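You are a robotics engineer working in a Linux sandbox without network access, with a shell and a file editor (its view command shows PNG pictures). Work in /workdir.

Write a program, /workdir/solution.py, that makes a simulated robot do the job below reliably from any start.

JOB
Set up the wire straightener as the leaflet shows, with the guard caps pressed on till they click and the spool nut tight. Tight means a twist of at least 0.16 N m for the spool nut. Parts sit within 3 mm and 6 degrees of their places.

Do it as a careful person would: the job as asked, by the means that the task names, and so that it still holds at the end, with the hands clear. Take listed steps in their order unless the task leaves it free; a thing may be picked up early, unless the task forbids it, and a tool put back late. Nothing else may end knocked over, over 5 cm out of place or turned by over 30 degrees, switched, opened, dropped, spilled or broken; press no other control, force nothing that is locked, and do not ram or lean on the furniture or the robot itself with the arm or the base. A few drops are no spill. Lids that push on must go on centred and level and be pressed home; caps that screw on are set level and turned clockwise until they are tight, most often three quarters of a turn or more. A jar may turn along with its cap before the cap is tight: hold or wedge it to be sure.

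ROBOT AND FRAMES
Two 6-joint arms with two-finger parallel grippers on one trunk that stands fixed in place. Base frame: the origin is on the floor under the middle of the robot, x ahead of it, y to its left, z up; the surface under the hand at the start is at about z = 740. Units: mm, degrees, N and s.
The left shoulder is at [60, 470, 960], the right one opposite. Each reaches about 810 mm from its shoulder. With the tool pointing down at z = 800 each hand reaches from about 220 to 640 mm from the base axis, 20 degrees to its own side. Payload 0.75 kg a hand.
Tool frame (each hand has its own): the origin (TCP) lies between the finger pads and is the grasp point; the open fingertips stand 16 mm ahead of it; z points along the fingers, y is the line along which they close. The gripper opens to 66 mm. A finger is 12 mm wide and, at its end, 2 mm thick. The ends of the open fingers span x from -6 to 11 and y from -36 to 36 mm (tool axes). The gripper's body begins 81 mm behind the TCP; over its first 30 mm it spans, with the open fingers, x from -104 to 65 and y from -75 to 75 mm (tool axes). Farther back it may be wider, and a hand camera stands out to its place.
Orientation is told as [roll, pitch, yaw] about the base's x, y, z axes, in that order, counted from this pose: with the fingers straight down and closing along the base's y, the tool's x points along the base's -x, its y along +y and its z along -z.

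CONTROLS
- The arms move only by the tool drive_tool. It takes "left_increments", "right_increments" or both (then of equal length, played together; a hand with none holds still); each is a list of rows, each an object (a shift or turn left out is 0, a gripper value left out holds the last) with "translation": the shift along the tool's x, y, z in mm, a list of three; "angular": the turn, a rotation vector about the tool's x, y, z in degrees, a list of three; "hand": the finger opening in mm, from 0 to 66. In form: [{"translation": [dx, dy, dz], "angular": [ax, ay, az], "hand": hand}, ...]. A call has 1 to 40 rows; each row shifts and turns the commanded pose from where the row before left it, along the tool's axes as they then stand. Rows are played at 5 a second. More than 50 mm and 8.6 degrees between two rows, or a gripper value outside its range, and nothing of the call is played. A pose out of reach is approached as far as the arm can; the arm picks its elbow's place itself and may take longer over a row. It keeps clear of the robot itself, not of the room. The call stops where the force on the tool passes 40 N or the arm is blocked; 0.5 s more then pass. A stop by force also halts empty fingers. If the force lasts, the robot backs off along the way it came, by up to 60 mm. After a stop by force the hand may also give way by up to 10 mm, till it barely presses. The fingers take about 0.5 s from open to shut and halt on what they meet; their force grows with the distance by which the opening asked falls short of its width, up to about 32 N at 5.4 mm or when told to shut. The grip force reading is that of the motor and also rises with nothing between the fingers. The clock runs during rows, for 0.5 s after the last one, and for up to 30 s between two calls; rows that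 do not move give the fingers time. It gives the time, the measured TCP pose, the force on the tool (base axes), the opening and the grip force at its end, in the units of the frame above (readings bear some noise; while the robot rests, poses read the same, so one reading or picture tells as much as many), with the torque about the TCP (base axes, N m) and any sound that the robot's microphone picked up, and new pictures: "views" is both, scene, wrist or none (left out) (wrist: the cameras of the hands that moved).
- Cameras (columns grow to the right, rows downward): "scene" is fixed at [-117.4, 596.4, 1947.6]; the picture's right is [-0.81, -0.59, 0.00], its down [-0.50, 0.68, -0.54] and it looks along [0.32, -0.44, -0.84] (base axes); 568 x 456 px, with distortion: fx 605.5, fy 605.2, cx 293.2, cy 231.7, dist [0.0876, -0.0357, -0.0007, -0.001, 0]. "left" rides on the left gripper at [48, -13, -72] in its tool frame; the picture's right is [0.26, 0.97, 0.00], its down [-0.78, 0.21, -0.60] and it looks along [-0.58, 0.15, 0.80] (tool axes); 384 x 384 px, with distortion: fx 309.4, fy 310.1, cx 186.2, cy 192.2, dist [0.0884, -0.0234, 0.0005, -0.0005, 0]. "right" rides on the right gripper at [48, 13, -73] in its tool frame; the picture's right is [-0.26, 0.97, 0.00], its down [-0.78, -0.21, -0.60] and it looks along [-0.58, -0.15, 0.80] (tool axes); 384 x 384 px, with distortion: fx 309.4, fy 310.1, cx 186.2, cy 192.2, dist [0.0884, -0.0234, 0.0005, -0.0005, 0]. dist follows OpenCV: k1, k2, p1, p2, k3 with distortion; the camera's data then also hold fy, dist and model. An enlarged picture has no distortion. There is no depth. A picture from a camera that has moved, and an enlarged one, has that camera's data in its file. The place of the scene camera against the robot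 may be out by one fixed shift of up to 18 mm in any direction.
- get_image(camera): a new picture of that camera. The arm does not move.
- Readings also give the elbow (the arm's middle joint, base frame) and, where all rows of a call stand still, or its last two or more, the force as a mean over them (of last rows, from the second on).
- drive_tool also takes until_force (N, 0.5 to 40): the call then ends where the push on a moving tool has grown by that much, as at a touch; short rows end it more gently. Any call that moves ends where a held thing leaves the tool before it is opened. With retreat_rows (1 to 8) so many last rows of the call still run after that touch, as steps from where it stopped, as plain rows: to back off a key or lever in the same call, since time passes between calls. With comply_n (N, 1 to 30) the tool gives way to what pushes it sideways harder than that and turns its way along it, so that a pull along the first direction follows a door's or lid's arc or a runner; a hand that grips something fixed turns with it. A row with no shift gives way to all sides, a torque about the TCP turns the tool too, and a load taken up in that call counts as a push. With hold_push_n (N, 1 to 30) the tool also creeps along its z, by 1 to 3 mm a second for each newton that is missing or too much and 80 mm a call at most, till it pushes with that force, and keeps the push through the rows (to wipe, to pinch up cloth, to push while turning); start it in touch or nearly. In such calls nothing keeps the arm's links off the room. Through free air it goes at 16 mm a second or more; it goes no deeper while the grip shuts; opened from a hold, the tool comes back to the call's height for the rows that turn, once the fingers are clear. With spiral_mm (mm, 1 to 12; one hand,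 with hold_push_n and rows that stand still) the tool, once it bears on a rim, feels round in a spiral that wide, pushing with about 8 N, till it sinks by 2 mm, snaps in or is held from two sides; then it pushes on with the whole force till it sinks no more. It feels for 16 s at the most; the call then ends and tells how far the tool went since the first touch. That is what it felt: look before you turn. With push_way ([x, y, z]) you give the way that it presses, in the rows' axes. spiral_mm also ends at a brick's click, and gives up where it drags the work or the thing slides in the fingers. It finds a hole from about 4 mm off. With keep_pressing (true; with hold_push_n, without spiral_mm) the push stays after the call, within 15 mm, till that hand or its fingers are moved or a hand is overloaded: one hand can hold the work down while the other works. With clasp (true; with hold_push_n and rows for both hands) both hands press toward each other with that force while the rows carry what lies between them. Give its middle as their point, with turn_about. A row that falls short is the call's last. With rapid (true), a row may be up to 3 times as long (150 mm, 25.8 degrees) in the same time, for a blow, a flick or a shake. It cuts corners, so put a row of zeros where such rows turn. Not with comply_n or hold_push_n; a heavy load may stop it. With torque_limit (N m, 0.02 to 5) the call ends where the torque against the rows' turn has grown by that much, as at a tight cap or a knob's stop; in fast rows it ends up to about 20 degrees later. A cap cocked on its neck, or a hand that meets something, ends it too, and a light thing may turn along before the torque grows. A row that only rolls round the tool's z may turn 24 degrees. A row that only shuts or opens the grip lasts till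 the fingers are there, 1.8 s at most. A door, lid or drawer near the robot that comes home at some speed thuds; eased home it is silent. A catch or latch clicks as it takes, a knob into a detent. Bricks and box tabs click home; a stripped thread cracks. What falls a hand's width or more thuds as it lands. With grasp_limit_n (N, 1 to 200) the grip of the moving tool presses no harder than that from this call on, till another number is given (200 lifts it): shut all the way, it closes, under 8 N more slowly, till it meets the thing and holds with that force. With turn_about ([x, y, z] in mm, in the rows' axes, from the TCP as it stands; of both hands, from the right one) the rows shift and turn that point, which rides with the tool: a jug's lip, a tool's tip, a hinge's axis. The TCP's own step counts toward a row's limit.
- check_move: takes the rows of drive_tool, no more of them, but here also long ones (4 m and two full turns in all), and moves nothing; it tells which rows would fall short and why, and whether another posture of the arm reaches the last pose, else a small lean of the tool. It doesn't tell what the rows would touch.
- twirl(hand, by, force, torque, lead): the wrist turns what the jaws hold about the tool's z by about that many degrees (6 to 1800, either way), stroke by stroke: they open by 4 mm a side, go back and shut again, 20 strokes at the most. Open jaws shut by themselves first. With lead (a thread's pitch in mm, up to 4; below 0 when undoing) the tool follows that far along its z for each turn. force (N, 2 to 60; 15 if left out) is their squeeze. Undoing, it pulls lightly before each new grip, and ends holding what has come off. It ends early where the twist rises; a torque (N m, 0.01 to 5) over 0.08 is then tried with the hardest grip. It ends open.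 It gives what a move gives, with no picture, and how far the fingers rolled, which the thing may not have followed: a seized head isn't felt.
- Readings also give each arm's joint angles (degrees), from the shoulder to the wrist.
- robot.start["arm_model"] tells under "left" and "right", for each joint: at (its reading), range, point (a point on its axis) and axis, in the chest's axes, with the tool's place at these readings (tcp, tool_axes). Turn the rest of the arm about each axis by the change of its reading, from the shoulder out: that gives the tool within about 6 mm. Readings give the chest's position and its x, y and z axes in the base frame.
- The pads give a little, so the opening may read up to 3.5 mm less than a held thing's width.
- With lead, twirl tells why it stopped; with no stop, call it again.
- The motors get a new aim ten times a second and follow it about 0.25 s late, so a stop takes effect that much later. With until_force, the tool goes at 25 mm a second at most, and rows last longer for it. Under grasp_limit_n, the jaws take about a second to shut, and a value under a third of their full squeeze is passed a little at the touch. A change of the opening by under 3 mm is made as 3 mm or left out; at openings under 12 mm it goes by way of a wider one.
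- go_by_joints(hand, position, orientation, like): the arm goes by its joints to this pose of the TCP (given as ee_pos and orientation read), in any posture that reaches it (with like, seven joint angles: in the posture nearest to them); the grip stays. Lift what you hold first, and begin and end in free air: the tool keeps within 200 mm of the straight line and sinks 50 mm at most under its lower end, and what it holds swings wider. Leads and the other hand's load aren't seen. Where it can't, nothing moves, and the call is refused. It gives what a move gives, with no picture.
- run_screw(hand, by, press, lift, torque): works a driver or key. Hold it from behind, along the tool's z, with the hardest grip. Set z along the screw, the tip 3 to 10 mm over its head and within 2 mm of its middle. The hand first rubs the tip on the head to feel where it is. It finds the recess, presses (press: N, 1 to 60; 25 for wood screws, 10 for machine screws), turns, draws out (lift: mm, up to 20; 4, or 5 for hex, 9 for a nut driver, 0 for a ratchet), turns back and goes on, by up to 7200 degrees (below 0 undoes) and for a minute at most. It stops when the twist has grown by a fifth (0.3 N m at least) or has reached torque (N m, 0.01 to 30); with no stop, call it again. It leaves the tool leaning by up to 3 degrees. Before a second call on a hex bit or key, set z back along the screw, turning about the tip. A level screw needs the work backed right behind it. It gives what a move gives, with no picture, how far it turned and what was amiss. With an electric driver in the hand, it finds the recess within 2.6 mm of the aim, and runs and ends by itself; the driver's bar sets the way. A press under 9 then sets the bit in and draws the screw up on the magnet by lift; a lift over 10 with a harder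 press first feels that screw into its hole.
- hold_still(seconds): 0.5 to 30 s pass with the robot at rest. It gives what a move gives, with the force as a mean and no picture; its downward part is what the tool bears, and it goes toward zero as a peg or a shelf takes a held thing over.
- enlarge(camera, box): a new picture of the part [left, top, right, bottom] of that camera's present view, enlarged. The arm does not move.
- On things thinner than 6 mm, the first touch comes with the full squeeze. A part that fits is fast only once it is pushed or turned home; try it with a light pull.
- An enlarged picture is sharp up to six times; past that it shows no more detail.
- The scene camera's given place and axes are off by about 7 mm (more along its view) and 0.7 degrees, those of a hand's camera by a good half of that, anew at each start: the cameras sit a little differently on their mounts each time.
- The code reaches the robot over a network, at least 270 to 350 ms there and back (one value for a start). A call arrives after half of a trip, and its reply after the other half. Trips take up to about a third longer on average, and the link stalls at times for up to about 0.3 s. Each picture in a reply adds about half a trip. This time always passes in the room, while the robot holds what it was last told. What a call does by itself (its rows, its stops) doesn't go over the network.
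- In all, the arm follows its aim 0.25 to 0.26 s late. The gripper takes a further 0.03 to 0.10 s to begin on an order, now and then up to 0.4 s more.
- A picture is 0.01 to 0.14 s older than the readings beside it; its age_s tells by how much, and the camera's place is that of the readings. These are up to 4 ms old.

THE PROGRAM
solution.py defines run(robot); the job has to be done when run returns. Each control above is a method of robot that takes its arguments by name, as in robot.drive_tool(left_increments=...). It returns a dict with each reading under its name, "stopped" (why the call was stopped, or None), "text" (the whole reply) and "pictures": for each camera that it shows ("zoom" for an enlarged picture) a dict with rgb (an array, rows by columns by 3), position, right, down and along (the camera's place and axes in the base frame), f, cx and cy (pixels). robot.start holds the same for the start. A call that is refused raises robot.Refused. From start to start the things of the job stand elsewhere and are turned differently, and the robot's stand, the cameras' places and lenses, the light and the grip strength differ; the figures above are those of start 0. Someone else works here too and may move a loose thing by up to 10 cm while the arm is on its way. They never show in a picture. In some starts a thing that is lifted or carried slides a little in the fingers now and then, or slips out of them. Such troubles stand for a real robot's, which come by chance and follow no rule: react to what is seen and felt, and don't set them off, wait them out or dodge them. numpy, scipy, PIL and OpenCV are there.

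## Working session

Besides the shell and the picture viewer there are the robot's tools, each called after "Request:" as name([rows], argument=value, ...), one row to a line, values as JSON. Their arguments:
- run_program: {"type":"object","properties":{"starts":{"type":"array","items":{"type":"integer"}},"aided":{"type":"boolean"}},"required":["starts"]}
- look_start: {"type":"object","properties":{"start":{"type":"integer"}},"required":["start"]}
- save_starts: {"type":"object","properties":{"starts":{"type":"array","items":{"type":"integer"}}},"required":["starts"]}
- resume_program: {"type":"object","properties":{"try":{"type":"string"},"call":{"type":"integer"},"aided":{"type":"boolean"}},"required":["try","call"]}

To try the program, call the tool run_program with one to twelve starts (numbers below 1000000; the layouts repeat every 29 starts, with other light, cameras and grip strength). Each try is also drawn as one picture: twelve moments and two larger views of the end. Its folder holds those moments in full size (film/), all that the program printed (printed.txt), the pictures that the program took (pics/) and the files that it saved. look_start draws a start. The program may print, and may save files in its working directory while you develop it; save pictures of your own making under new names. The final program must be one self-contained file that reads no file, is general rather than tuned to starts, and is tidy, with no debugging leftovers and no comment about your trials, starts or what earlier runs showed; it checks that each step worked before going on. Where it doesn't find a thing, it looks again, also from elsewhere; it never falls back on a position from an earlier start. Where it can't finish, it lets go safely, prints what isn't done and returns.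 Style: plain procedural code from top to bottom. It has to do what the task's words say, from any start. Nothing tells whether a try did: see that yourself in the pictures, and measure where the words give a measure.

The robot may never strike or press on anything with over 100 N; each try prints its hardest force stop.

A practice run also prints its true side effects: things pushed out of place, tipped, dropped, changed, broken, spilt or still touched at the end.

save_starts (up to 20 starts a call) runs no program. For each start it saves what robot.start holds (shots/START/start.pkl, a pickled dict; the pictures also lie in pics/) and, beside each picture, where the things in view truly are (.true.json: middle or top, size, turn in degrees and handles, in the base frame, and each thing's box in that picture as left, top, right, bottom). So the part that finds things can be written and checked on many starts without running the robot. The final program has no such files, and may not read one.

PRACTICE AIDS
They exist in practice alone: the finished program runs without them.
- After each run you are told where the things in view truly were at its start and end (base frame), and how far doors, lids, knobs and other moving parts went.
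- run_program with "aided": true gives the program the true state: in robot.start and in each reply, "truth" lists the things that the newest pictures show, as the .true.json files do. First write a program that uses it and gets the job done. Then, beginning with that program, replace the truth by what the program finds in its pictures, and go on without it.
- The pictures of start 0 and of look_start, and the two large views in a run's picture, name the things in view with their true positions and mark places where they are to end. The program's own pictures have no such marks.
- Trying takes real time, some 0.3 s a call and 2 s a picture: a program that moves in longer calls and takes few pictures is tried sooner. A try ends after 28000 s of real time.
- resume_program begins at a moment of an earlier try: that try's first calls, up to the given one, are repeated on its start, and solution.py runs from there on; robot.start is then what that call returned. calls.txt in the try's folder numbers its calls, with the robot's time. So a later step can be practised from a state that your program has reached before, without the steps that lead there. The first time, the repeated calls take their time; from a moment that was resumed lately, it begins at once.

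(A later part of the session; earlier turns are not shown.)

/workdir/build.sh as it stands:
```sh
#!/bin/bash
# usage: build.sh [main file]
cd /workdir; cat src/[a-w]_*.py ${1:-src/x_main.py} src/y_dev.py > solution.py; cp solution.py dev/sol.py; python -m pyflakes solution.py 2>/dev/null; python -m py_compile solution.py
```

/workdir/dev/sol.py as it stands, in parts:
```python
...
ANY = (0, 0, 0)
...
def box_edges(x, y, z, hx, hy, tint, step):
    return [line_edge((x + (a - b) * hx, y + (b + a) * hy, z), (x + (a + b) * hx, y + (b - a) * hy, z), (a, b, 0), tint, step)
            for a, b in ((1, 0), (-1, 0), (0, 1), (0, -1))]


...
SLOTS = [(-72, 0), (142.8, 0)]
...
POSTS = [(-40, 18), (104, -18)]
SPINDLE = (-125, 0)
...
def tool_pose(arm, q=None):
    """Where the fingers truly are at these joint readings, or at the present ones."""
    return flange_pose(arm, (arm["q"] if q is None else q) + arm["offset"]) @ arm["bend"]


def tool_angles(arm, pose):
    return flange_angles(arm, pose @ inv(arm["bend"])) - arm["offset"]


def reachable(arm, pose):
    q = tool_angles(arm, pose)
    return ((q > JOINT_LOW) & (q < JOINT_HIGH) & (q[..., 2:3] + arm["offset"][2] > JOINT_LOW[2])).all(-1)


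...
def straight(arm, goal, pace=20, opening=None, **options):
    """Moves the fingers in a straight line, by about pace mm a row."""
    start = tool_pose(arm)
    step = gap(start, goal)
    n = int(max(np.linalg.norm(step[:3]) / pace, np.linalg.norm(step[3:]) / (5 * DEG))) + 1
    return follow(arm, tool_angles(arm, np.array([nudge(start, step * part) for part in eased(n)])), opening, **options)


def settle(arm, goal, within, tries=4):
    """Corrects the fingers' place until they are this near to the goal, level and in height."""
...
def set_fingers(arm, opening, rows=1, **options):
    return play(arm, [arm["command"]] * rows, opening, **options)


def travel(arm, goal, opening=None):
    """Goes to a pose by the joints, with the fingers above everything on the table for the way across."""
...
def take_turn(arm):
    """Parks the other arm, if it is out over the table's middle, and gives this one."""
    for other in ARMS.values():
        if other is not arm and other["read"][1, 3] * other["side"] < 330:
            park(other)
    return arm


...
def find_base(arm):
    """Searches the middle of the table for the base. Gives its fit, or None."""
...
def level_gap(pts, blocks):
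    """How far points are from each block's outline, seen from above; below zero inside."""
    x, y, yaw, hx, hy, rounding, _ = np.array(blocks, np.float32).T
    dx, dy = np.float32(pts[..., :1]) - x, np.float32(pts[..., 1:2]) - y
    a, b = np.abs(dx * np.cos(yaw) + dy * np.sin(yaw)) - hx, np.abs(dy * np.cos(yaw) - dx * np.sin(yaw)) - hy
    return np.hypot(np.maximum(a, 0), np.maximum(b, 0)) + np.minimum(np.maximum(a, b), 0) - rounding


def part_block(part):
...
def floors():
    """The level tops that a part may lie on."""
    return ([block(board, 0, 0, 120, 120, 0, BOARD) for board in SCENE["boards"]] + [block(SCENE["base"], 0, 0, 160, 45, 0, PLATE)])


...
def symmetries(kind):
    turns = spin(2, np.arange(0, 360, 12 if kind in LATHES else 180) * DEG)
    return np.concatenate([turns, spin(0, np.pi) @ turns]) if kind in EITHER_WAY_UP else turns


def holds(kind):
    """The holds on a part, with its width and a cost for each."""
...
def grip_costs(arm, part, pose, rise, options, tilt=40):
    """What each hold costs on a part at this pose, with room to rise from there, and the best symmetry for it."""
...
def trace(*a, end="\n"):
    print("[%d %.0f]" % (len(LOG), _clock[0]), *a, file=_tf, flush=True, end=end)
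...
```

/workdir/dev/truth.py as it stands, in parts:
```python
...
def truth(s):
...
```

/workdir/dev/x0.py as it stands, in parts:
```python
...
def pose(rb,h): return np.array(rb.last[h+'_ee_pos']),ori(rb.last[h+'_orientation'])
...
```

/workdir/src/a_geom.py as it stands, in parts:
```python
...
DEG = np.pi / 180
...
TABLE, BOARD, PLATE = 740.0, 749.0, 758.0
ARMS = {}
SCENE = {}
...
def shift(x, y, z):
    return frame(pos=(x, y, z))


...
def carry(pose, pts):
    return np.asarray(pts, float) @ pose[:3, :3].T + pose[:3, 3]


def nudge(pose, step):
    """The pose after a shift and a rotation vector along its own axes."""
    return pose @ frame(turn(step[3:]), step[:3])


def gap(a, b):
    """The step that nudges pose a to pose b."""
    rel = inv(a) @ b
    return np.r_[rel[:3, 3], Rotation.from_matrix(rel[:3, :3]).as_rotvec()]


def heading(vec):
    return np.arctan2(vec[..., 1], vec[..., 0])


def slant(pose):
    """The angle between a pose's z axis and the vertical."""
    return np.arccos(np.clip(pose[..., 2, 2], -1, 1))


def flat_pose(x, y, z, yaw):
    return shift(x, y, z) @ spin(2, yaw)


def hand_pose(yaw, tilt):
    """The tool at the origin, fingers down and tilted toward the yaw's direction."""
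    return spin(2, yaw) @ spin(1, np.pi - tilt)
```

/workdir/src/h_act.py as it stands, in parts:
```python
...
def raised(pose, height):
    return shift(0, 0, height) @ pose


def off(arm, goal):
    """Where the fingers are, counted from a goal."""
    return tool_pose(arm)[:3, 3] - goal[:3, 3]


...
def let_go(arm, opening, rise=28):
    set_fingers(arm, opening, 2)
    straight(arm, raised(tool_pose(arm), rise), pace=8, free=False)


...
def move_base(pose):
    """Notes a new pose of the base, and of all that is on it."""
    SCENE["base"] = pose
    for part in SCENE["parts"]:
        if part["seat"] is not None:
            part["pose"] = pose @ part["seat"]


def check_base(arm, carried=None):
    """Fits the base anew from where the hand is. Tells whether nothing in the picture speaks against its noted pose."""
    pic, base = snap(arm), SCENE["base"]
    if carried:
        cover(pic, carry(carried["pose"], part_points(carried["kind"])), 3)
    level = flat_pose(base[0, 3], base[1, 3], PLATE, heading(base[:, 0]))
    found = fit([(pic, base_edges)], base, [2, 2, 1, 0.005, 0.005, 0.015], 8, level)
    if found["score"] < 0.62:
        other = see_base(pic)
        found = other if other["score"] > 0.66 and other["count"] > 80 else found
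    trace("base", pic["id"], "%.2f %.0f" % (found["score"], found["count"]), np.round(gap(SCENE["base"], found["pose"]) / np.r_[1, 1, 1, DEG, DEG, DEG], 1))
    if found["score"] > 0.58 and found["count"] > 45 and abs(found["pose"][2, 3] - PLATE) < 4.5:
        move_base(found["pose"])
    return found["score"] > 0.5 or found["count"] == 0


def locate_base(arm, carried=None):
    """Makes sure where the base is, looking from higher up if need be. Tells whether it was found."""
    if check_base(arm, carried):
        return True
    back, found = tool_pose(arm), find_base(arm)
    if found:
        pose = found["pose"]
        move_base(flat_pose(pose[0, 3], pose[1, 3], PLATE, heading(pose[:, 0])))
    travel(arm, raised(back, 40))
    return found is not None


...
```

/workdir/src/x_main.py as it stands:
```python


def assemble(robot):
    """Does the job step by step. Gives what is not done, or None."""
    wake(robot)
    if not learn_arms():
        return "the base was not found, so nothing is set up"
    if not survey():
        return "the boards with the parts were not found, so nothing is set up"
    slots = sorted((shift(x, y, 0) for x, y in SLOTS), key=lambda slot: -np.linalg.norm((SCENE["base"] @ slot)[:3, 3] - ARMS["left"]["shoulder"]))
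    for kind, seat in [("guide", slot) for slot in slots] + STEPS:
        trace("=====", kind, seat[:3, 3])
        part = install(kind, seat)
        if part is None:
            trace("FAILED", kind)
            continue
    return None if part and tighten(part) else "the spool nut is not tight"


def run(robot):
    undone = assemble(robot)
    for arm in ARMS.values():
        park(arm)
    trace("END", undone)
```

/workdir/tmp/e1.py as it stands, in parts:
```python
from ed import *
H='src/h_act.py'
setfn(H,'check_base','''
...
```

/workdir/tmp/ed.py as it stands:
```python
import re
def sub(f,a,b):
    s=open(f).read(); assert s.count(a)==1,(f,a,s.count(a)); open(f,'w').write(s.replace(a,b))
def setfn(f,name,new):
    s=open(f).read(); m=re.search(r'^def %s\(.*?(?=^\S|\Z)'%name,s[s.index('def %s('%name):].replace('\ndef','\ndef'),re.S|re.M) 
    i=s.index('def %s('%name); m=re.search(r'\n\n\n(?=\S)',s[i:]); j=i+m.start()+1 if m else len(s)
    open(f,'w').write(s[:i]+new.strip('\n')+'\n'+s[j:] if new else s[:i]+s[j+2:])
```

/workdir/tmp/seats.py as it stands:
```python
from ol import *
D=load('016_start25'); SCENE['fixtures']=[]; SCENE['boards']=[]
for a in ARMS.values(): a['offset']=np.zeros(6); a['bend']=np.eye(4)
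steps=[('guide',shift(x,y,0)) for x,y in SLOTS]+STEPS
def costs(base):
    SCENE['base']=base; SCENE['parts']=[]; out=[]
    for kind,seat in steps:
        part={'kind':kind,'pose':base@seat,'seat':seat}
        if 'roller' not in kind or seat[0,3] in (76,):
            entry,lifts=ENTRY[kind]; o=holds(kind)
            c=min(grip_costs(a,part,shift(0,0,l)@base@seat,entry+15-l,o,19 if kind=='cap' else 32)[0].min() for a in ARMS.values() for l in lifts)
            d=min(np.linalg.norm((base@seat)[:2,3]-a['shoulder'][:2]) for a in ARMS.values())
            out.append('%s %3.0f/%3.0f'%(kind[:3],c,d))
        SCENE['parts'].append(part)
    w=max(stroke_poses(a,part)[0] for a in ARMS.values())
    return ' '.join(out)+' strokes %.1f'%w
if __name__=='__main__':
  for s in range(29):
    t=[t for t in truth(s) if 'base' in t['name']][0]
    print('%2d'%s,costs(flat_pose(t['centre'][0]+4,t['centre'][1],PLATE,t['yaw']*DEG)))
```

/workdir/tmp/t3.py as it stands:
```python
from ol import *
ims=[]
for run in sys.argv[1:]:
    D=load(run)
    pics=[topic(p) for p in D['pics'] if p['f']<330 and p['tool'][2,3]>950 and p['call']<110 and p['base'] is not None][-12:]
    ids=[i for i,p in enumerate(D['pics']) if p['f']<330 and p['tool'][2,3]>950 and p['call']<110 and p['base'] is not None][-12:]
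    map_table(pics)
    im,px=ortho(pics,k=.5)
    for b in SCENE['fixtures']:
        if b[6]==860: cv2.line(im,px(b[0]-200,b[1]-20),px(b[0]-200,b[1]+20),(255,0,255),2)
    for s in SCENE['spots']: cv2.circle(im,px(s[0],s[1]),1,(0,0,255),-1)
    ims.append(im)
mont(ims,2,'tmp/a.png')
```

```bash
cd /workdir && ls runs/010_start19 runs/010_start25 | head -20; grep -n "def run" -A48 runs/010_start19/solution.py | head -90; grep -v -E "view|calibrate|spot|mount" runs/010_start19/trace.txt | tail -22 | cut -c1-200
```

```text
runs/010_start19:
calls.txt
film
film.png
log.pkl
pics
printed.txt
solution.py
trace.txt

runs/010_start25:
calls.txt
film
film.png
log.pkl
pics
printed.txt
solution.py
trace.txt
736:def run(robot):
737-    wake(robot)
738-    ok = learn_arms()
739-    arm = ARMS["right"]
740-    for p in ((400, -300, 830), (570, -250, 830)):
741-        g = shift(*p) @ hand_pose(.4, .2)
742-        travel(arm, shift(0, 0, 30) @ g); straight(arm, g)
743-        for n in (1, 1, 1, 1, 1, 1, 0, 0, 0, 4, 4, 4, 4):
744-            set_fingers(arm, None, n) if n else call("hold_still", seconds=.5)
745-            trace("zero", n, (g - tool_pose(arm))[:3, 3], arm["force"])
746-    park(arm)
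747-    for k in range(2):
748-        B = SCENE["base"]
749-        opts = [(np.linalg.norm((carry(B, p) - a["shoulder"])[:2]), h, p) for h, a in ARMS.items() for p in ((*SPINDLE, 14), (*POSTS[1], 20))]
750-        _, h, p = min(opts); arm = ARMS[h]; P = carry(B, p)
751-        way = B[:3, 1] * np.sign(-B[1, 1]) if k == 0 else B[:3, 0] * np.sign(p[0])
752-        yaw = heading(way) + np.pi / 2
753-        if np.cos(yaw - outward(arm, P)) < 0: yaw += np.pi
754-        g = shift(*P) @ hand_pose(yaw, 0); g = shift(0, 0, 4) @ g
755-        trace("grip", h, p, P, way)
756-        travel(arm, shift(0, 0, 60) @ g, 36); straight(arm, shift(0, 0, 20) @ g); straight(arm, g); settle(arm, g, (1.5, 2))
757-        set_fingers(arm, 0, 3)
758-        for i in range(1, 8 if k == 0 else 4):
759-            r = straight(arm, shift(*(way * 18 * i)) @ g, pace=6, free=False)
760-            trace("drag", (tool_pose(arm) - g)[:3, 3], arm["force"], arm["width"], r[h + "_finger_force"])
761-            if r["stopped"]: break
762-        straight(arm, tool_pose(arm), free=False)
763-        set_fingers(arm, 36, 2); straight(arm, shift(0, 0, 70) @ tool_pose(arm))
764-        f = find_base(arm); SCENE["base"] = f["pose"]; trace("base", f["pose"][:3, 3], heading(f["pose"][:, 0]) / DEG)
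765-        park(arm)
766-
767-
768-# ---- DEV
769-import pickle, time, traceback, os
770-LOG = []
771-_tf = open("trace.txt", "w") if __name__ != "sol" else __import__("sys").stdout
772-def trace(*a):
773-    print("[%d %.0f]" % (len(LOG), _clock[0]), *a, file=_tf, flush=True)
774-_clock = [0]
775-_call = call
776-TRUTH = {}
777-def call(control, **options):
778-    reply = _call(control, **options)
779-    _clock[0] = reply.get("clock", _clock[0])
780-    if "truth" in reply: TRUTH["now"] = reply["truth"]
781-    LOG.append((control, options, {k: v for k, v in reply.items() if k != "pictures"},
782-                {h: {k: np.copy(a[k]) for k in ("q", "sag", "sense", "offset", "bend", "command") if k in a} for h, a in ARMS.items()}))
783-    if reply.get("stopped"): trace("STOPPED", control, reply["stopped"][:160])
784-    return reply
--
803:def run(robot):
804-    np.set_printoptions(precision=2, suppress=True, linewidth=200)
805-    t = time.time()
806-    try:
807-        _run(robot)
808-    except Exception:
809-        traceback.print_exc(file=_tf); print(traceback.format_exc()[-300:])
810-    finally:
811-        for p in PICS: p["free"] = np.packbits(p.pop("pic")["free"])
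812-        pickle.dump({"log": LOG, "pics": PICS, "arms": ARMS, "scene": {k: v for k, v in SCENE.items() if k != "robot"}}, open("log.pkl", "wb"))
813-        trace("real", round(time.time() - t))
[72 129] zero 0 [-0.1  -0.    0.95] [-1.  -0.4  3. ]
[73 130] zero 0 [-0.   -0.    1.15] [-1.3  0.4  2.5]
[74 131] zero 0 [-0.    0.1   1.45] [-1.4 -0.6  2.9]
[75 133] zero 4 [0.2  0.09 1.74] [-0.9 -0.9  2.3]
[76 134] zero 4 [0.3  0.19 1.94] [-2.  -0.8  2. ]
[77 136] zero 4 [0.3  0.2  2.24] [-0.8 -1.2  2.9]
[78 138] zero 4 [-0.43 -0.08  3.14] [5.8 3.3 2.5]
[79 141] grip right (-125, 0, 14) [333.86 -52.2  772.  ] [-0.23 -0.97 -0.  ]
[84 150] drag [ -3.49 -12.04  -0.47] [ 12.8  21.6 -11.3] 9.8 33.3
[85 152] drag [ -8.9  -29.14  -0.33] [ 11.5  19.7 -13.1] 9.8 32.1
[86 153] drag [-12.78 -46.63  -0.49] [11.2 18.7 -9.5] 9.8 32.5
[87 155] drag [-15.95 -64.32  -0.37] [ 11.7  20.3 -12.8] 9.6 33.3
[88 157] drag [-17.53 -83.23  -0.15] [ 13.8  18.  -16.1] 9.6 32.8
[89 158] drag [ -18.84 -100.53   -0.16] [ 14.2  16.9 -13.3] 9.8 33.2
[90 160] drag [ -20.39 -118.79    0.04] [ 16.8  16.9 -15.6] 9.8 32.7
[95 167] base [ 437.61 -143.49  757.97] 12.63894478217104
[96 173] grip right (-125, 0, 14) [ 315.65 -170.89  771.95] [-0.98 -0.22 -0.  ]
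[101 184] drag [-3.94 -5.34  0.03] [ 19.5  15.9 -16. ] 9.8 32.5
[102 186] drag [-15.28 -13.33   0.16] [ 22.3  11.6 -16.9] 9.8 33.4
[103 188] drag [-30.44 -18.02   0.64] [ 21.    8.5 -14.8] 9.8 33.0
[110 199] base [ 407.16 -157.1   758.36] 14.589541405081809
[111 204] real 263
```

```bash
cd /workdir && cat > src/i_base.py <<'E'


# ---------------------------------------------------------------- drawing the base within reach

HANDLES = np.array([(*SPINDLE, 24), (*POSTS[1], 24)])


def reach_cost(base):
    """How hard the seats are to reach with the base at this pose. The guides can only be held in two planes."""
    seats = carry(base, [(x, y, 0) for x, y in SLOTS + POSTS + [SPINDLE]])
    far = np.min([np.linalg.norm((seats - arm["shoulder"])[:, :2], axis=1) for arm in ARMS.values()], 0)
    cost = (np.maximum(0, far - 600) ** 2).sum() / 50 ** 2
    grips = symmetries("guide")[:, None] @ holds("guide")[0]
    for x, y in SLOTS:
        poses = base @ shift(x, y, 0) @ grips
        poses = poses[poses[..., 2, 2] < -0.64]
        elbow = max(np.where(reachable(arm, poses), tool_angles(arm, poses)[:, 2], 0).max() for arm in ARMS.values())
        cost += max(0, (66 - elbow / DEG) / 10) ** 2
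    return cost


def base_room(base):
    """The least distance between the base's outline at this pose and the things round it."""
    outline = carry(base, np.vstack(box_edges(0, 0, 0, 160, 45, ANY, 10))[:, :3])
    things = floors()[:2] + SCENE["fixtures"] + [part_block(part) for part in SCENE["parts"] if part["seat"] is None]
    return level_gap(outline, things).min()


def better_place():
    """A pose of the base, under 5 cm and 30 degrees off, in which its seats are much easier to reach; or None."""
    base = SCENE["base"]
    best, least, room = None, reach_cost(base) - 2.5, min(12, base_room(base) - 1)
    for distance in (20, 42) if least > 0 else ():
        for way in np.arange(0, 360, 22.5) * DEG:
            for yaw in np.arange(-24, 25, 8) * DEG:
                step = np.array([distance * np.cos(way), distance * np.sin(way), 0, 0, 0, yaw])
                if all(base_room(nudge(base, step * part)) > room for part in (1, 0.6, 0.3)):
                    cost = reach_cost(nudge(base, step)) + (distance / 60) ** 2 + (yaw / (30 * DEG)) ** 2
                    best, least = (nudge(base, step), cost) if cost < least else (best, least)
    trace("better place", round(reach_cost(base), 1), best is not None and (round(least, 1), np.round(gap(base, best) / np.r_[1, 1, 1, DEG, DEG, DEG])))
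    return best


def drag_base(handle, step):
    """Takes the base by a post or by the spindle and slides that along the table. Tells whether it got hold."""
    peg, options = {"kind": "cap", "pose": shift(*carry(SCENE["base"], handle))}, holds("cap")
    choices = []
    for arm in ARMS.values():
        costs, turns = grip_costs(arm, peg, peg["pose"], 40, options)
        grips = peg["pose"] @ symmetries("cap")[turns] @ options[0]
        costs[~reachable(arm, shift(*step) @ grips)] = np.inf
        choices.append((costs.min(), arm, grips[np.argmin(costs)]))
    cost, arm, grip = min(choices, key=lambda choice: choice[0])
    trace("drag", arm["hand"], handle, step, cost, round(180 - slant(grip) / DEG))
    if np.isinf(cost) or not travel(take_turn(arm), raised(grip, 45), 26):
        return False
    settle(arm, raised(grip, 45), (1.5, 3), 2)
    straight(arm, grip, pace=6, free=False)
    set_fingers(arm, 0, 2)
    held, goal, lead = arm["width"] > 6, shift(*step) @ grip, np.zeros(3)
    for _ in range(3 * held):
        reply = straight(arm, shift(*lead) @ goal, pace=5, free=False)
        trace("dragged", np.round(off(arm, goal), 1), arm["force"], arm["width"])
        if reply["stopped"] or np.linalg.norm(off(arm, goal)) < 3:
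            break
        lead = np.clip(lead - off(arm, goal) * (1, 1, 0), -15, 15)
    straight(arm, tool_pose(arm), free=False)
    let_go(arm, 26, 45)
    found = find_base(arm)
    if found:
        move_base(levelled(found["pose"]))
    return held and found is not None


def draw_base_near():
    """Slides the base a little where some of its seats are at the edge of the arms' reach."""
    target = better_place()
    for _ in range(4 * (target is not None)):
        steps = carry(target, HANDLES) - carry(SCENE["base"], HANDLES)
        worst = np.argmax(np.linalg.norm(steps, axis=1))
        if np.linalg.norm(steps[worst]) < 10 or not drag_base(HANDLES[worst], steps[worst] * (1, 1, 0)):
            break
E
cat > tmp/e2.py <<'E'
from ed import *
H='src/h_act.py'
sub('src/a_geom.py','''def hand_pose(''','''def levelled(base):
    """A fitted pose of the base, set level on the table."""
    return flat_pose(base[0, 3], base[1, 3], PLATE, heading(base[:, 0]))


def hand_pose(''')
sub(H,'''    level = flat_pose(base[0, 3], base[1, 3], PLATE, heading(base[:, 0]))
''','')
sub(H,'0.015], 8, level)','0.015], 8, levelled(base))')
sub(H,'''        pose = found["pose"]
        move_base(flat_pose(pose[0, 3], pose[1, 3], PLATE, heading(pose[:, 0])))''','''        move_base(levelled(found["pose"]))''')
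sub('src/x_main.py','''    slots = sorted(''','''    draw_base_near()
    slots = sorted(''')
E
PYTHONPATH=tmp python tmp/e2.py && ./build.sh && cat > tmp/seats2.py <<'E'
from seats import *
for s in range(29):
    T=truth(s); t=[t for t in T if 'base' in t['name']][0]
    SCENE['boards']=[flat_pose(b['centre'][0]+4,b['centre'][1],BOARD,b['yaw']*DEG) for n in ('spool board','roller board') for b in [b for b in T if b['name']==n][:1]]
    SCENE['base']=flat_pose(t['centre'][0]+4,t['centre'][1],PLATE,t['yaw']*DEG); SCENE['parts']=[]; t0=time.time()
    if reach_cost(SCENE['base'])<1: continue
    print(s,end=' '); b=better_place()
    if b is not None: print('   %.0fs'%(time.time()-t0),costs(b))
E
PYTHONPATH=tmp ./py tmp/seats2.py
```

```text
Traceback (most recent call last):
  File "/workdir/tmp/seats2.py", line 1, in <module>
    from seats import *
  File "/workdir/tmp/seats.py", line 1, in <module>
    from ol import *
  File "/workdir/dev/ol.py", line 2, in <module>
    from sol import *
  File "/workdir/dev/sol.py", line 7, in <module>
    import cv2
ModuleNotFoundError: No module named 'cv2'
```

```bash
cd /workdir && cat py; ./py tmp/seats2.py; ./py tmp/t3.py 016_start21 016_start8 016_start25 011_start17 011_start23 011_start6
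```

```text
#!/bin/bash
cd /workdir; rm -f tmp/a.png; PYTHONPATH=$PYTHONPATH:/workdir/dev exec python "$@"
3 [0 0] better place 16.0 (np.float64(2.4), array([-30., -30.,   0.,   0.,   0., -24.]))
   4s gui   2/595 gui   3/637 bra   4/663 gua   4/668 cap   4/632 cap   3/628 rin   1/548 spo   1/548 nut   1/548 strokes 37.0
4 [0 0] better place 6.3 (np.float64(1.4), array([-30., -30.,   0.,   0.,   0., -16.]))
   3s gui   2/603 gui   3/610 bra   3/636 gua   4/641 cap   4/640 cap   3/601 rin   1/556 spo   1/556 nut   1/556 strokes 37.0
5 [0 0] better place 2.0 False
6 [0 0] better place 1.3 False
9 [0 0] better place 7.8 (np.float64(0.9), array([-30., -30.,   0.,   0.,   0., -16.]))
   4s gui   2/522 gui   3/618 bra   2/591 gua   2/560 cap   2/549 cap   2/581 rin   1/510 spo   1/510 nut   1/510 strokes 37.0
17 [0 0] better place 67.1 (np.float64(9.2), array([-30.,  30.,   0.,   0.,   0.,  24.]))
   5s gui   2/585 gui   4/696 bra   3/665 gua   3/665 cap   3/620 cap   7/700 rin   1/533 spo   1/533 nut   1/533 strokes 37.0
19 [0 0] better place 1.3 False
25 [0 0] better place 4.3 (np.float64(0.8), array([ 30., -30.,   0.,   0.,   0.,  16.]))
   5s gui   2/588 gui   2/531 bra   2/558 gua   2/556 cap   2/594 cap   2/527 rin   2/611 spo   2/611 nut   2/611 strokes 9.1
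27 [0 0] better place 4.8 (np.float64(0.8), array([ 30., -30.,   0.,   0.,   0.,  16.]))
   5s gui   2/593 gui   2/508 bra   2/564 gua   2/572 cap   3/602 cap   2/550 rin   2/610 spo   2/610 nut   2/610 strokes 9.2
```

View /workdir/tmp/a.png

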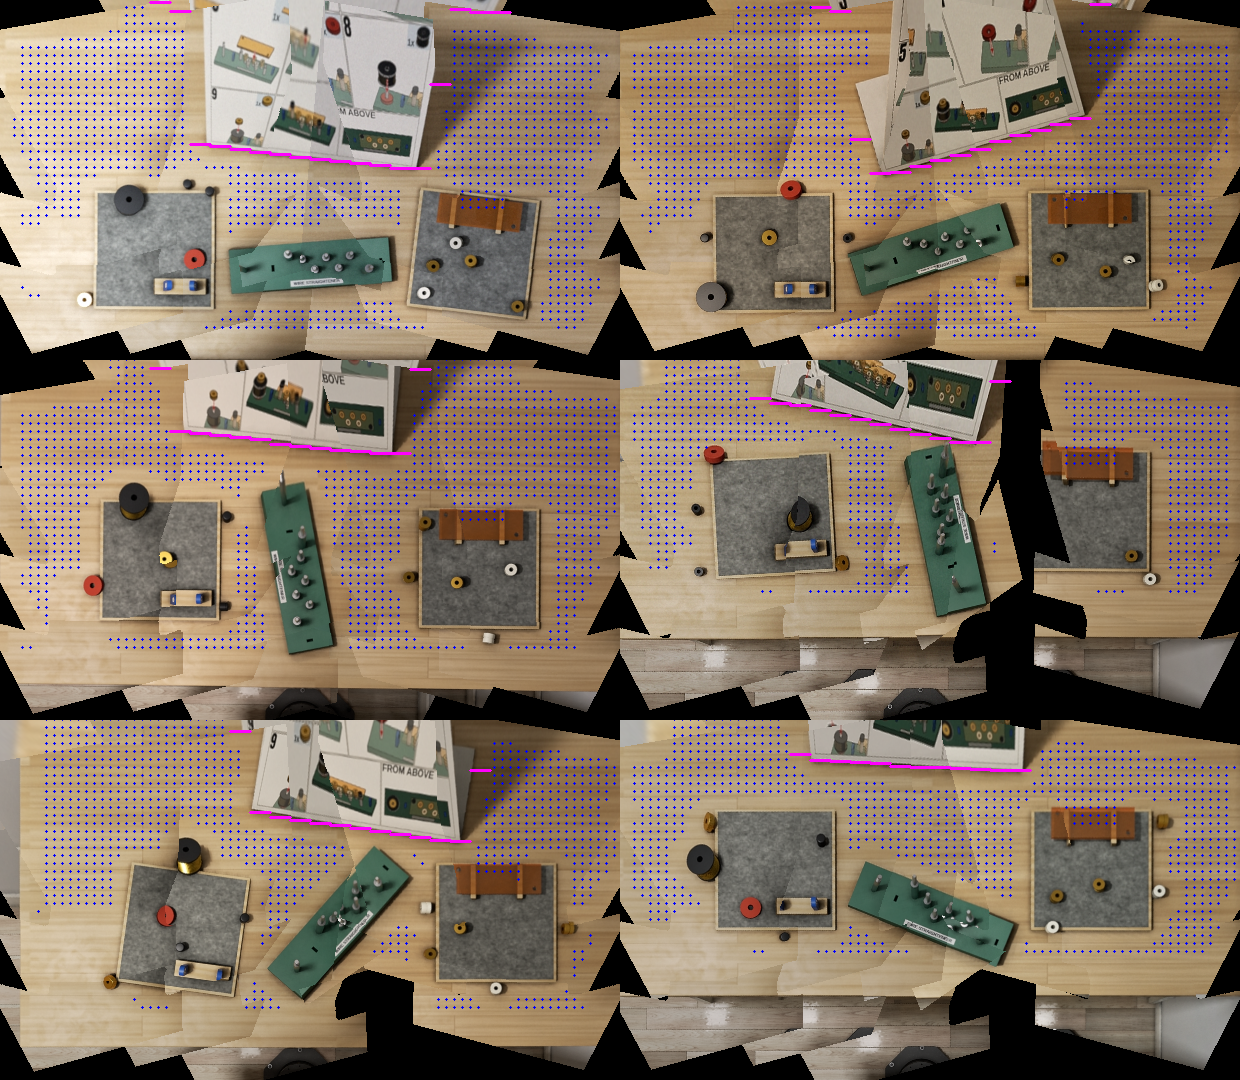

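Request:
run_program(starts=[50,37,46,32,38,52,56,35])

```text
start 50: the program ran to its end; ended at 1120 s after 583 calls; force stops 0; side effects: none; picture: runs/017_start50/film.png
truly, at the start (base frame, mm): straightener base middle [364.0, -1.0, 779.0], turned -85.0 degrees; brake ring middle [378.0, 229.0, 754.0], turned -116.0 degrees; wire spool middle [490.0, 362.0, 766.0], turned 21.0 degrees; brass roller middle [368.0, -243.0, 758.0], turned -180.0 degrees; nylon roller middle [309.0, -225.0, 758.0], turned 65.0 degrees; brass roller middle [370.0, -323.0, 758.0], turned -97.0 degrees; brass roller middle [284.0, -412.0, 758.0], turned -43.0 degrees; roller guard middle [469.0, -335.0, 764.0], turned -97.0 degrees; wire guide middle [320.0, 290.0, 773.0], turned -90.0 degrees; wire guide middle [320.0, 225.0, 773.0], turned -90.0 degrees; spool nut middle [293.0, 446.0, 748.0], turned -11.0 degrees; guard cap middle [510.0, 199.0, 757.0], turned 44.0 degrees; guard cap middle [526.0, 244.0, 748.0], turned -28.0 degrees; spool board middle [395.0, 310.0, 751.0], turned -90.0 degrees; roller board middle [389.0, -326.0, 750.0], turned -97.0 degrees; straightener leaflet middle [678.0, -13.0, 873.0], turned -97.0 degrees
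truly, at the end (base frame, mm): straightener base middle [364.0, 0.0, 779.0], turned -85.0 degrees; brake ring middle [354.0, 125.0, 764.0], turned -129.0 degrees; wire spool middle [354.0, 124.0, 786.0], turned -40.0 degrees; roller guard middle [367.0, -33.0, 794.0], turned -85.0 degrees; wire guide middle [375.0, -143.0, 769.0], turned 95.0 degrees; wire guide middle [358.0, 71.0, 769.0], turned -85.0 degrees; spool nut middle [354.0, 124.0, 812.0], turned 18.0 degrees; guard cap middle [379.0, 41.0, 806.0], turned 140.0 degrees; guard cap middle [354.0, -106.0, 806.0], turned -85.0 degrees; roller board middle [389.0, -326.0, 750.0], turned -97.0 degrees; spool board middle [395.0, 310.0, 751.0], turned -90.0 degrees

start 37: the program ran to its end; ended at 1471 s after 764 calls; force stops 2, the hardest at 40 N; side effects: none; picture: runs/017_start37/film.png
truly, at the start (base frame, mm): straightener base middle [398.0, -4.0, 779.0], turned -73.0 degrees; brake ring middle [520.0, 271.0, 752.0], turned -21.0 degrees; wire spool middle [307.0, 428.0, 766.0], turned 117.0 degrees; brass roller middle [333.0, -182.0, 750.0], turned -180.0 degrees; nylon roller middle [375.0, -399.0, 758.0], turned -45.0 degrees; brass roller middle [379.0, -255.0, 758.0], turned 113.0 degrees; nylon roller middle [322.0, -452.0, 753.0], turned -147.0 degrees; brass roller middle [349.0, -354.0, 758.0], turned 111.0 degrees; roller guard middle [475.0, -320.0, 764.0], turned -90.0 degrees; wire guide middle [320.0, 290.0, 773.0], turned -90.0 degrees; wire guide middle [320.0, 225.0, 773.0], turned -90.0 degrees; spool nut middle [428.0, 320.0, 757.0], turned -74.0 degrees; guard cap middle [425.0, 162.0, 748.0], turned 114.0 degrees; guard cap middle [428.0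, 445.0, 748.0], turned -88.0 degrees; roller board middle [395.0, -320.0, 750.0], turned -90.0 degrees; spool board middle [395.0, 310.0, 751.0], turned -90.0 degrees
truly, at the end (base frame, mm): straightener base middle [397.0, -4.0, 779.0], turned -72.0 degrees; brake ring middle [358.0, 115.0, 764.0], turned -93.0 degrees; wire spool middle [359.0, 115.0, 786.0], turned 81.0 degrees; nylon roller middle [390.0, -17.0, 781.0], turned 52.0 degrees; nylon roller middle [403.0, -58.0, 781.0], turned -31.0 degrees; roller guard middle [406.0, -34.0, 794.0], turned -72.0 degrees; wire guide middle [441.0, -140.0, 769.0], turned -71.0 degrees; wire guide middle [375.0, 65.0, 769.0], turned -72.0 degrees; spool nut middle [358.0, 115.0, 812.0], turned -98.0 degrees; guard cap middle [401.0, 40.0, 806.0], turned -21.0 degrees; guard cap middle [411.0, -108.0, 806.0], turned 58.0 degrees; spool board middle [395.0, 310.0, 751.0], turned -90.0 degrees; roller board middle [395.0, -320.0, 750.0], turned -90.0 degrees

start 46: the program ran to its end; ended at 1111 s after 543 calls; force stops 0; side effects: none; picture: runs/017_start46/film.png
truly, at the start (base frame, mm): straightener base middle [550.0, -26.0, 779.0], turned 11.0 degrees; brake ring middle [708.0, 429.0, 752.0], turned 123.0 degrees; wire spool middle [580.0, 259.0, 766.0], turned 20.0 degrees; brass roller middle [534.0, -213.0, 758.0], turned -59.0 degrees; nylon roller middle [674.0, -201.0, 758.0], turned -2.0 degrees; brass roller middle [597.0, -176.0, 750.0], turned 9.0 degrees; nylon roller middle [460.0, -439.0, 749.0], turned -158.0 degrees; brass roller middle [503.0, -402.0, 758.0], turned 89.0 degrees; roller guard middle [675.0, -320.0, 764.0], turned -90.0 degrees; wire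 guide middle [515.0, 290.0, 773.0], turned -87.0 degrees; wire guide middle [519.0, 225.0, 773.0], turned -87.0 degrees; spool nut middle [492.0, 178.0, 751.0], turned 168.0 degrees; guard cap middle [477.0, 459.0, 748.0], turned -153.0 degrees; guard cap middle [601.0, 464.0, 748.0], turned 15.0 degrees; spool board middle [589.0, 314.0, 751.0], turned -87.0 degrees
truly, at the end (base frame, mm): straightener base middle [549.0, -28.0, 779.0], turned 12.0 degrees; brake ring middle [427.0, -53.0, 764.0], turned 112.0 degrees; wire spool middle [428.0, -53.0, 786.0], turned -3.0 degrees; brass roller middle [536.0, -20.0, 781.0], turned -70.0 degrees; nylon roller middle [604.0, -27.0, 781.0], turned 56.0 degrees; brass roller middle [622.0, -2.0, 781.0], turned 68.0 degrees; nylon roller middle [561.0, -36.0, 781.0], turned 70.0 degrees; brass roller middle [578.0, -11.0, 781.0], turned -106.0 degrees; roller guard middle [675.0, -320.0, 764.0], turned -90.0 degrees; wire guide middle [479.0, -42.0, 769.0], turned -169.0 degrees; wire guide middle [519.0, 225.0, 773.0], turned -87.0 degrees; spool nut middle [427.0, -53.0, 812.0], turned 163.0 degrees; guard cap middle [507.0, -18.0, 806.0], turned -58.0 degrees; guard cap middle [655.0, -24.0, 806.0], turned -28.0 degrees; spool board middle [589.0, 314.0, 751.0], turned -87.0 degrees; roller board middle [595.0, -320.0, 750.0], turned -90.0 degrees

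start 32: the program ran to its end; ended at 1367 s after 755 calls; force stops 0; side effects: none; picture: runs/017_start32/film.png
truly, at the start (base frame, mm): straightener base middle [575.0, 15.0, 779.0], turned -44.0 degrees; brake ring middle [460.0, 416.0, 750.0], turned -162.0 degrees; wire spool middle [731.0, 408.0, 763.0], turned 14.0 degrees; brass roller middle [568.0, -234.0, 758.0], turned -42.0 degrees; nylon roller middle [490.0, -249.0, 758.0], turned -102.0 degrees; brass roller middle [546.0, -278.0, 758.0], turned -125.0 degrees; nylon roller middle [519.0, -421.0, 758.0], turned -171.0 degrees; brass roller middle [605.0, -385.0, 758.0], turned 43.0 degrees; roller guard middle [670.0, -358.0, 764.0], turned -98.0 degrees; wire guide middle [520.0, 290.0, 773.0], turned -90.0 degrees; wire guide middle [520.0, 225.0, 773.0], turned -90.0 degrees; spool nut middle [463.0, 263.0, 749.0], turned -1.0 degrees; guard cap middle [562.0, 259.0, 757.0], turned 19.0 degrees; guard cap middle [646.0, 357.0, 757.0], turned 80.0 degrees; spool board middle [595.0, 310.0, 751.0], turned -90.0 degrees
truly, at the end (base frame, mm): straightener base middle [535.0, -10.0, 779.0], turned -60.0 degrees; brake ring middle [472.0, 99.0, 764.0], turned -89.0 degrees; wire spool middle [473.0, 98.0, 786.0], turned -106.0 degrees; brass roller middle [582.0, -70.0, 781.0], turned -9.0 degrees; nylon roller middle [531.0, -24.0, 781.0], turned -77.0 degrees; brass roller middle [560.0, -32.0, 781.0], turned -123.0 degrees; nylon roller middle [553.0, -62.0, 781.0], turned -133.0 degrees; brass roller middle [538.0, 6.0, 781.0], turned 92.0 degrees; roller guard middle [670.0, -358.0, 764.0], turned -98.0 degrees; wire guide middle [607.0, -133.0, 769.0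], turned -59.0 degrees; wire guide middle [499.0, 53.0, 769.0], turned -60.0 degrees; spool nut middle [472.0, 98.0, 812.0], turned -50.0 degrees; guard cap middle [572.0, -109.0, 806.0], turned -18.0 degrees; guard cap middle [530.0, 34.0, 806.0], turned 57.0 degrees; spool board middle [593.0, 311.0, 751.0], turned -91.0 degrees; roller board middle [591.0, -347.0, 750.0], turned -98.0 degrees

start 38: the program ran to its end; ended at 1209 s after 625 calls; force stops 0; side effects: none; picture: runs/017_start38/film.png
truly, at the start (base frame, mm): straightener base middle [458.0, -40.0, 779.0], turned -3.0 degrees; brake ring middle [591.0, 218.0, 754.0], turned -22.0 degrees; wire spool middle [567.0, 305.0, 766.0], turned 178.0 degrees; brass roller middle [449.0, -231.0, 750.0], turned -4.0 degrees; nylon roller middle [386.0, -390.0, 758.0], turned 61.0 degrees; brass roller middle [486.0, -330.0, 758.0], turned -174.0 degrees; nylon roller middle [363.0, -253.0, 749.0], turned -77.0 degrees; brass roller middle [455.0, -417.0, 758.0], turned -15.0 degrees; roller guard middle [575.0, -370.0, 764.0], turned -90.0 degrees; wire guide middle [416.0, 217.0, 773.0], turned -100.0 degrees; wire guide middle [405.0, 153.0, 773.0], turned -100.0 degrees; spool nut middle [567.0, 161.0, 757.0], turned -146.0 degrees; guard cap middle [515.0, 215.0, 757.0], turned -64.0 degrees; guard cap middle [429.0, 339.0, 757.0], turned -73.0 degrees; roller board middle [495.0, -370.0, 750.0], turned -90.0 degrees; spool board middle [494.0, 224.0, 751.0], turned -100.0 degrees
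truly, at the end (base frame, mm): straightener base middle [445.0, -61.0, 779.0], turned -16.0 degrees; brake ring middle [325.0, -26.0, 764.0], turned -56.0 degrees; wire spool middle [325.0, -27.0, 786.0], turned 113.0 degrees; roller guard middle [476.0, -70.0, 794.0], turned 164.0 degrees; wire guide middle [376.0, -42.0, 769.0], turned 164.0 degrees; wire guide middle [582.0, -101.0, 769.0], turned -17.0 degrees; spool nut middle [325.0, -27.0, 812.0], turned -173.0 degrees; guard cap middle [540.0, -107.0, 806.0], turned -117.0 degrees; guard cap middle [411.0, -33.0, 806.0], turned -80.0 degrees; roller board middle [495.0, -370.0, 750.0], turned -90.0 degrees; spool board middle [493.0, 224.0, 751.0], turned -100.0 degrees

start 52: the program ran to its end; ended at 1487 s after 746 calls; force stops 0; side effects: none; picture: runs/017_start52/film.png
truly, at the start (base frame, mm): straightener base middle [492.0, -56.0, 779.0], turned -42.0 degrees; brake ring middle [506.0, 290.0, 754.0], turned 174.0 degrees; wire spool middle [616.0, 242.0, 763.0], turned 104.0 degrees; brass roller middle [432.0, -237.0, 749.0], turned 10.0 degrees; nylon roller middle [361.0, -369.0, 749.0], turned -63.0 degrees; brass roller middle [482.0, -300.0, 758.0], turned 67.0 degrees; nylon roller middle [523.0, -229.0, 750.0], turned -180.0 degrees; brass roller middle [482.0, -510.0, 750.0], turned -180.0 degrees; roller guard middle [575.0, -370.0, 764.0], turned -90.0 degrees; wire guide middle [404.0, 246.0, 773.0], turned -98.0 degrees; wire guide middle [395.0, 182.0, 773.0], turned -98.0 degrees; spool nut middle [377.0, 399.0, 751.0], turned 76.0 degrees; guard cap middle [501.0, 134.0, 757.0], turned 108.0 degrees; guard cap middle [445.0, 257.0, 757.0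], turned 108.0 degrees; spool board middle [481.0, 256.0, 751.0], turned -98.0 degrees; roller board middle [495.0, -370.0, 750.0], turned -90.0 degrees
truly, at the end (base frame, mm): straightener base middle [491.0, -55.0, 779.0], turned -41.0 degrees; brake ring middle [397.0, 28.0, 764.0], turned 171.0 degrees; wire spool middle [398.0, 28.0, 786.0], turned 72.0 degrees; brass roller middle [555.0, -97.0, 781.0], turned 129.0 degrees; brass roller middle [522.0, -68.0, 781.0], turned 75.0 degrees; brass roller middle [489.0, -39.0, 781.0], turned 126.0 degrees; roller guard middle [515.0, -76.0, 794.0], turned -41.0 degrees; wire guide middle [598.0, -149.0, 769.0], turned -41.0 degrees; wire guide middle [437.0, -7.0, 769.0], turned -41.0 degrees; spool nut middle [397.0, 28.0, 812.0], turned -96.0 degrees; guard cap middle [557.0, -137.0, 806.0], turned 43.0 degrees; guard cap middle [473.0, -15.0, 806.0], turned 63.0 degrees; roller board middle [495.0, -370.0, 750.0], turned -90.0 degrees; spool board middle [480.0, 256.0, 751.0], turned -98.0 degrees

start 56: the program ran to its end; ended at 1501 s after 805 calls; force stops 0; side effects: none; picture: runs/017_start56/film.png
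truly, at the start (base frame, mm): straightener base middle [477.0, 19.0, 779.0], turned -164.0 degrees; brake ring middle [378.0, 367.0, 754.0], turned 123.0 degrees; wire spool middle [584.0, 402.0, 766.0], turned 34.0 degrees; brass roller middle [482.0, -284.0, 758.0], turned 174.0 degrees; nylon roller middle [597.0, -187.0, 749.0], turned 88.0 degrees; brass roller middle [475.0, -320.0, 758.0], turned -90.0 degrees; nylon roller middle [468.0, -453.0, 749.0], turned 153.0 degrees; brass roller middle [425.0, -385.0, 758.0], turned -81.0 degrees; roller guard middle [575.0, -320.0, 764.0], turned -90.0 degrees; wire guide middle [420.0, 290.0, 773.0], turned -90.0 degrees; wire guide middle [420.0, 225.0, 773.0], turned -90.0 degrees; spool nut middle [583.0, 280.0, 757.0], turned 50.0 degrees; guard cap middle [503.0, 461.0, 748.0], turned 122.0 degrees; guard cap middle [542.0, 181.0, 748.0], turned -87.0 degrees; spool board middle [495.0, 310.0, 751.0], turned -90.0 degrees; roller board middle [495.0, -320.0, 750.0], turned -90.0 degrees
truly, at the end (base frame, mm): straightener base middle [460.0, 50.0, 779.0], turned -156.0 degrees; brake ring middle [574.0, 101.0, 764.0], turned -78.0 degrees; wire spool middle [574.0, 100.0, 786.0], turned -3.0 degrees; nylon roller middle [406.0, 37.0, 781.0], turned -97.0 degrees; roller guard middle [431.0, 37.0, 794.0], turned 24.0 degrees; wire guide middle [525.0, 79.0, 769.0], turned -156.0 degrees; wire guide middle [329.0, -9.0, 769.0], turned -156.0 degrees; spool nut middle [574.0, 101.0, 812.0], turned 31.0 degrees; guard cap middle [357.0, 24.0, 806.0], turned -62.0 degrees; spool board middle [494.0, 311.0, 751.0], turned -91.0 degrees; roller board middle [495.0, -320.0, 750.0], turned -90.0 degrees

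start 35: the program ran to its end; ended at 1111 s after 605 calls; force stops 0; side effects: none; picture: runs/017_start35/film.png
truly, at the start (base frame, mm): straightener base middle [504.0, 0.0, 779.0], turned -112.0 degrees; brake ring middle [518.0, 360.0, 754.0], turned -49.0 degrees; wire spool middle [600.0, 447.0, 762.0], turned 13.0 degrees; brass roller middle [538.0, -247.0, 758.0], turned 25.0 degrees; nylon roller middle [550.0, -453.0, 749.0], turned 6.0 degrees; brass roller middle [560.0, -337.0, 758.0], turned -22.0 degrees; nylon roller middle [479.0, -239.0, 758.0], turned 37.0 degrees; brass roller middle [689.0, -460.0, 750.0], turned -174.0 degrees; roller guard middle [675.0, -320.0, 764.0], turned -90.0 degrees; wire guide middle [520.0, 290.0, 773.0], turned -90.0 degrees; wire guide middle [520.0, 225.0, 773.0], turned -90.0 degrees; spool nut middle [685.0, 438.0, 752.0], turned 17.0 degrees; guard cap middle [647.0, 216.0, 757.0], turned 16.0 degrees; guard cap middle [462.0, 293.0, 748.0], turned -32.0 degrees; roller board middle [595.0, -320.0, 750.0], turned -90.0 degrees; spool board middle [595.0, 310.0, 751.0], turned -90.0 degrees
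truly, at the end (base frame, mm): straightener base middle [504.0, 1.0, 779.0], turned -112.0 degrees; brake ring middle [551.0, 116.0, 764.0], turned -86.0 degrees; wire spool middle [551.0, 116.0, 786.0], turned -71.0 degrees; roller guard middle [493.0, -29.0, 794.0], turned -112.0 degrees; wire guide middle [451.0, -132.0, 769.0], turned 68.0 degrees; wire guide middle [531.0, 67.0, 769.0], turned -112.0 degrees; spool nut middle [551.0, 117.0, 812.0], turned -86.0 degrees; guard cap middle [449.0, -89.0, 806.0], turned -12.0 degrees; guard cap middle [536.0, 31.0, 806.0], turned -68.0 degrees; spool board middle [594.0, 310.0, 751.0], turned -90.0 degrees; roller board middle [595.0, -320.0, 750.0], turned -90.0 degrees
```

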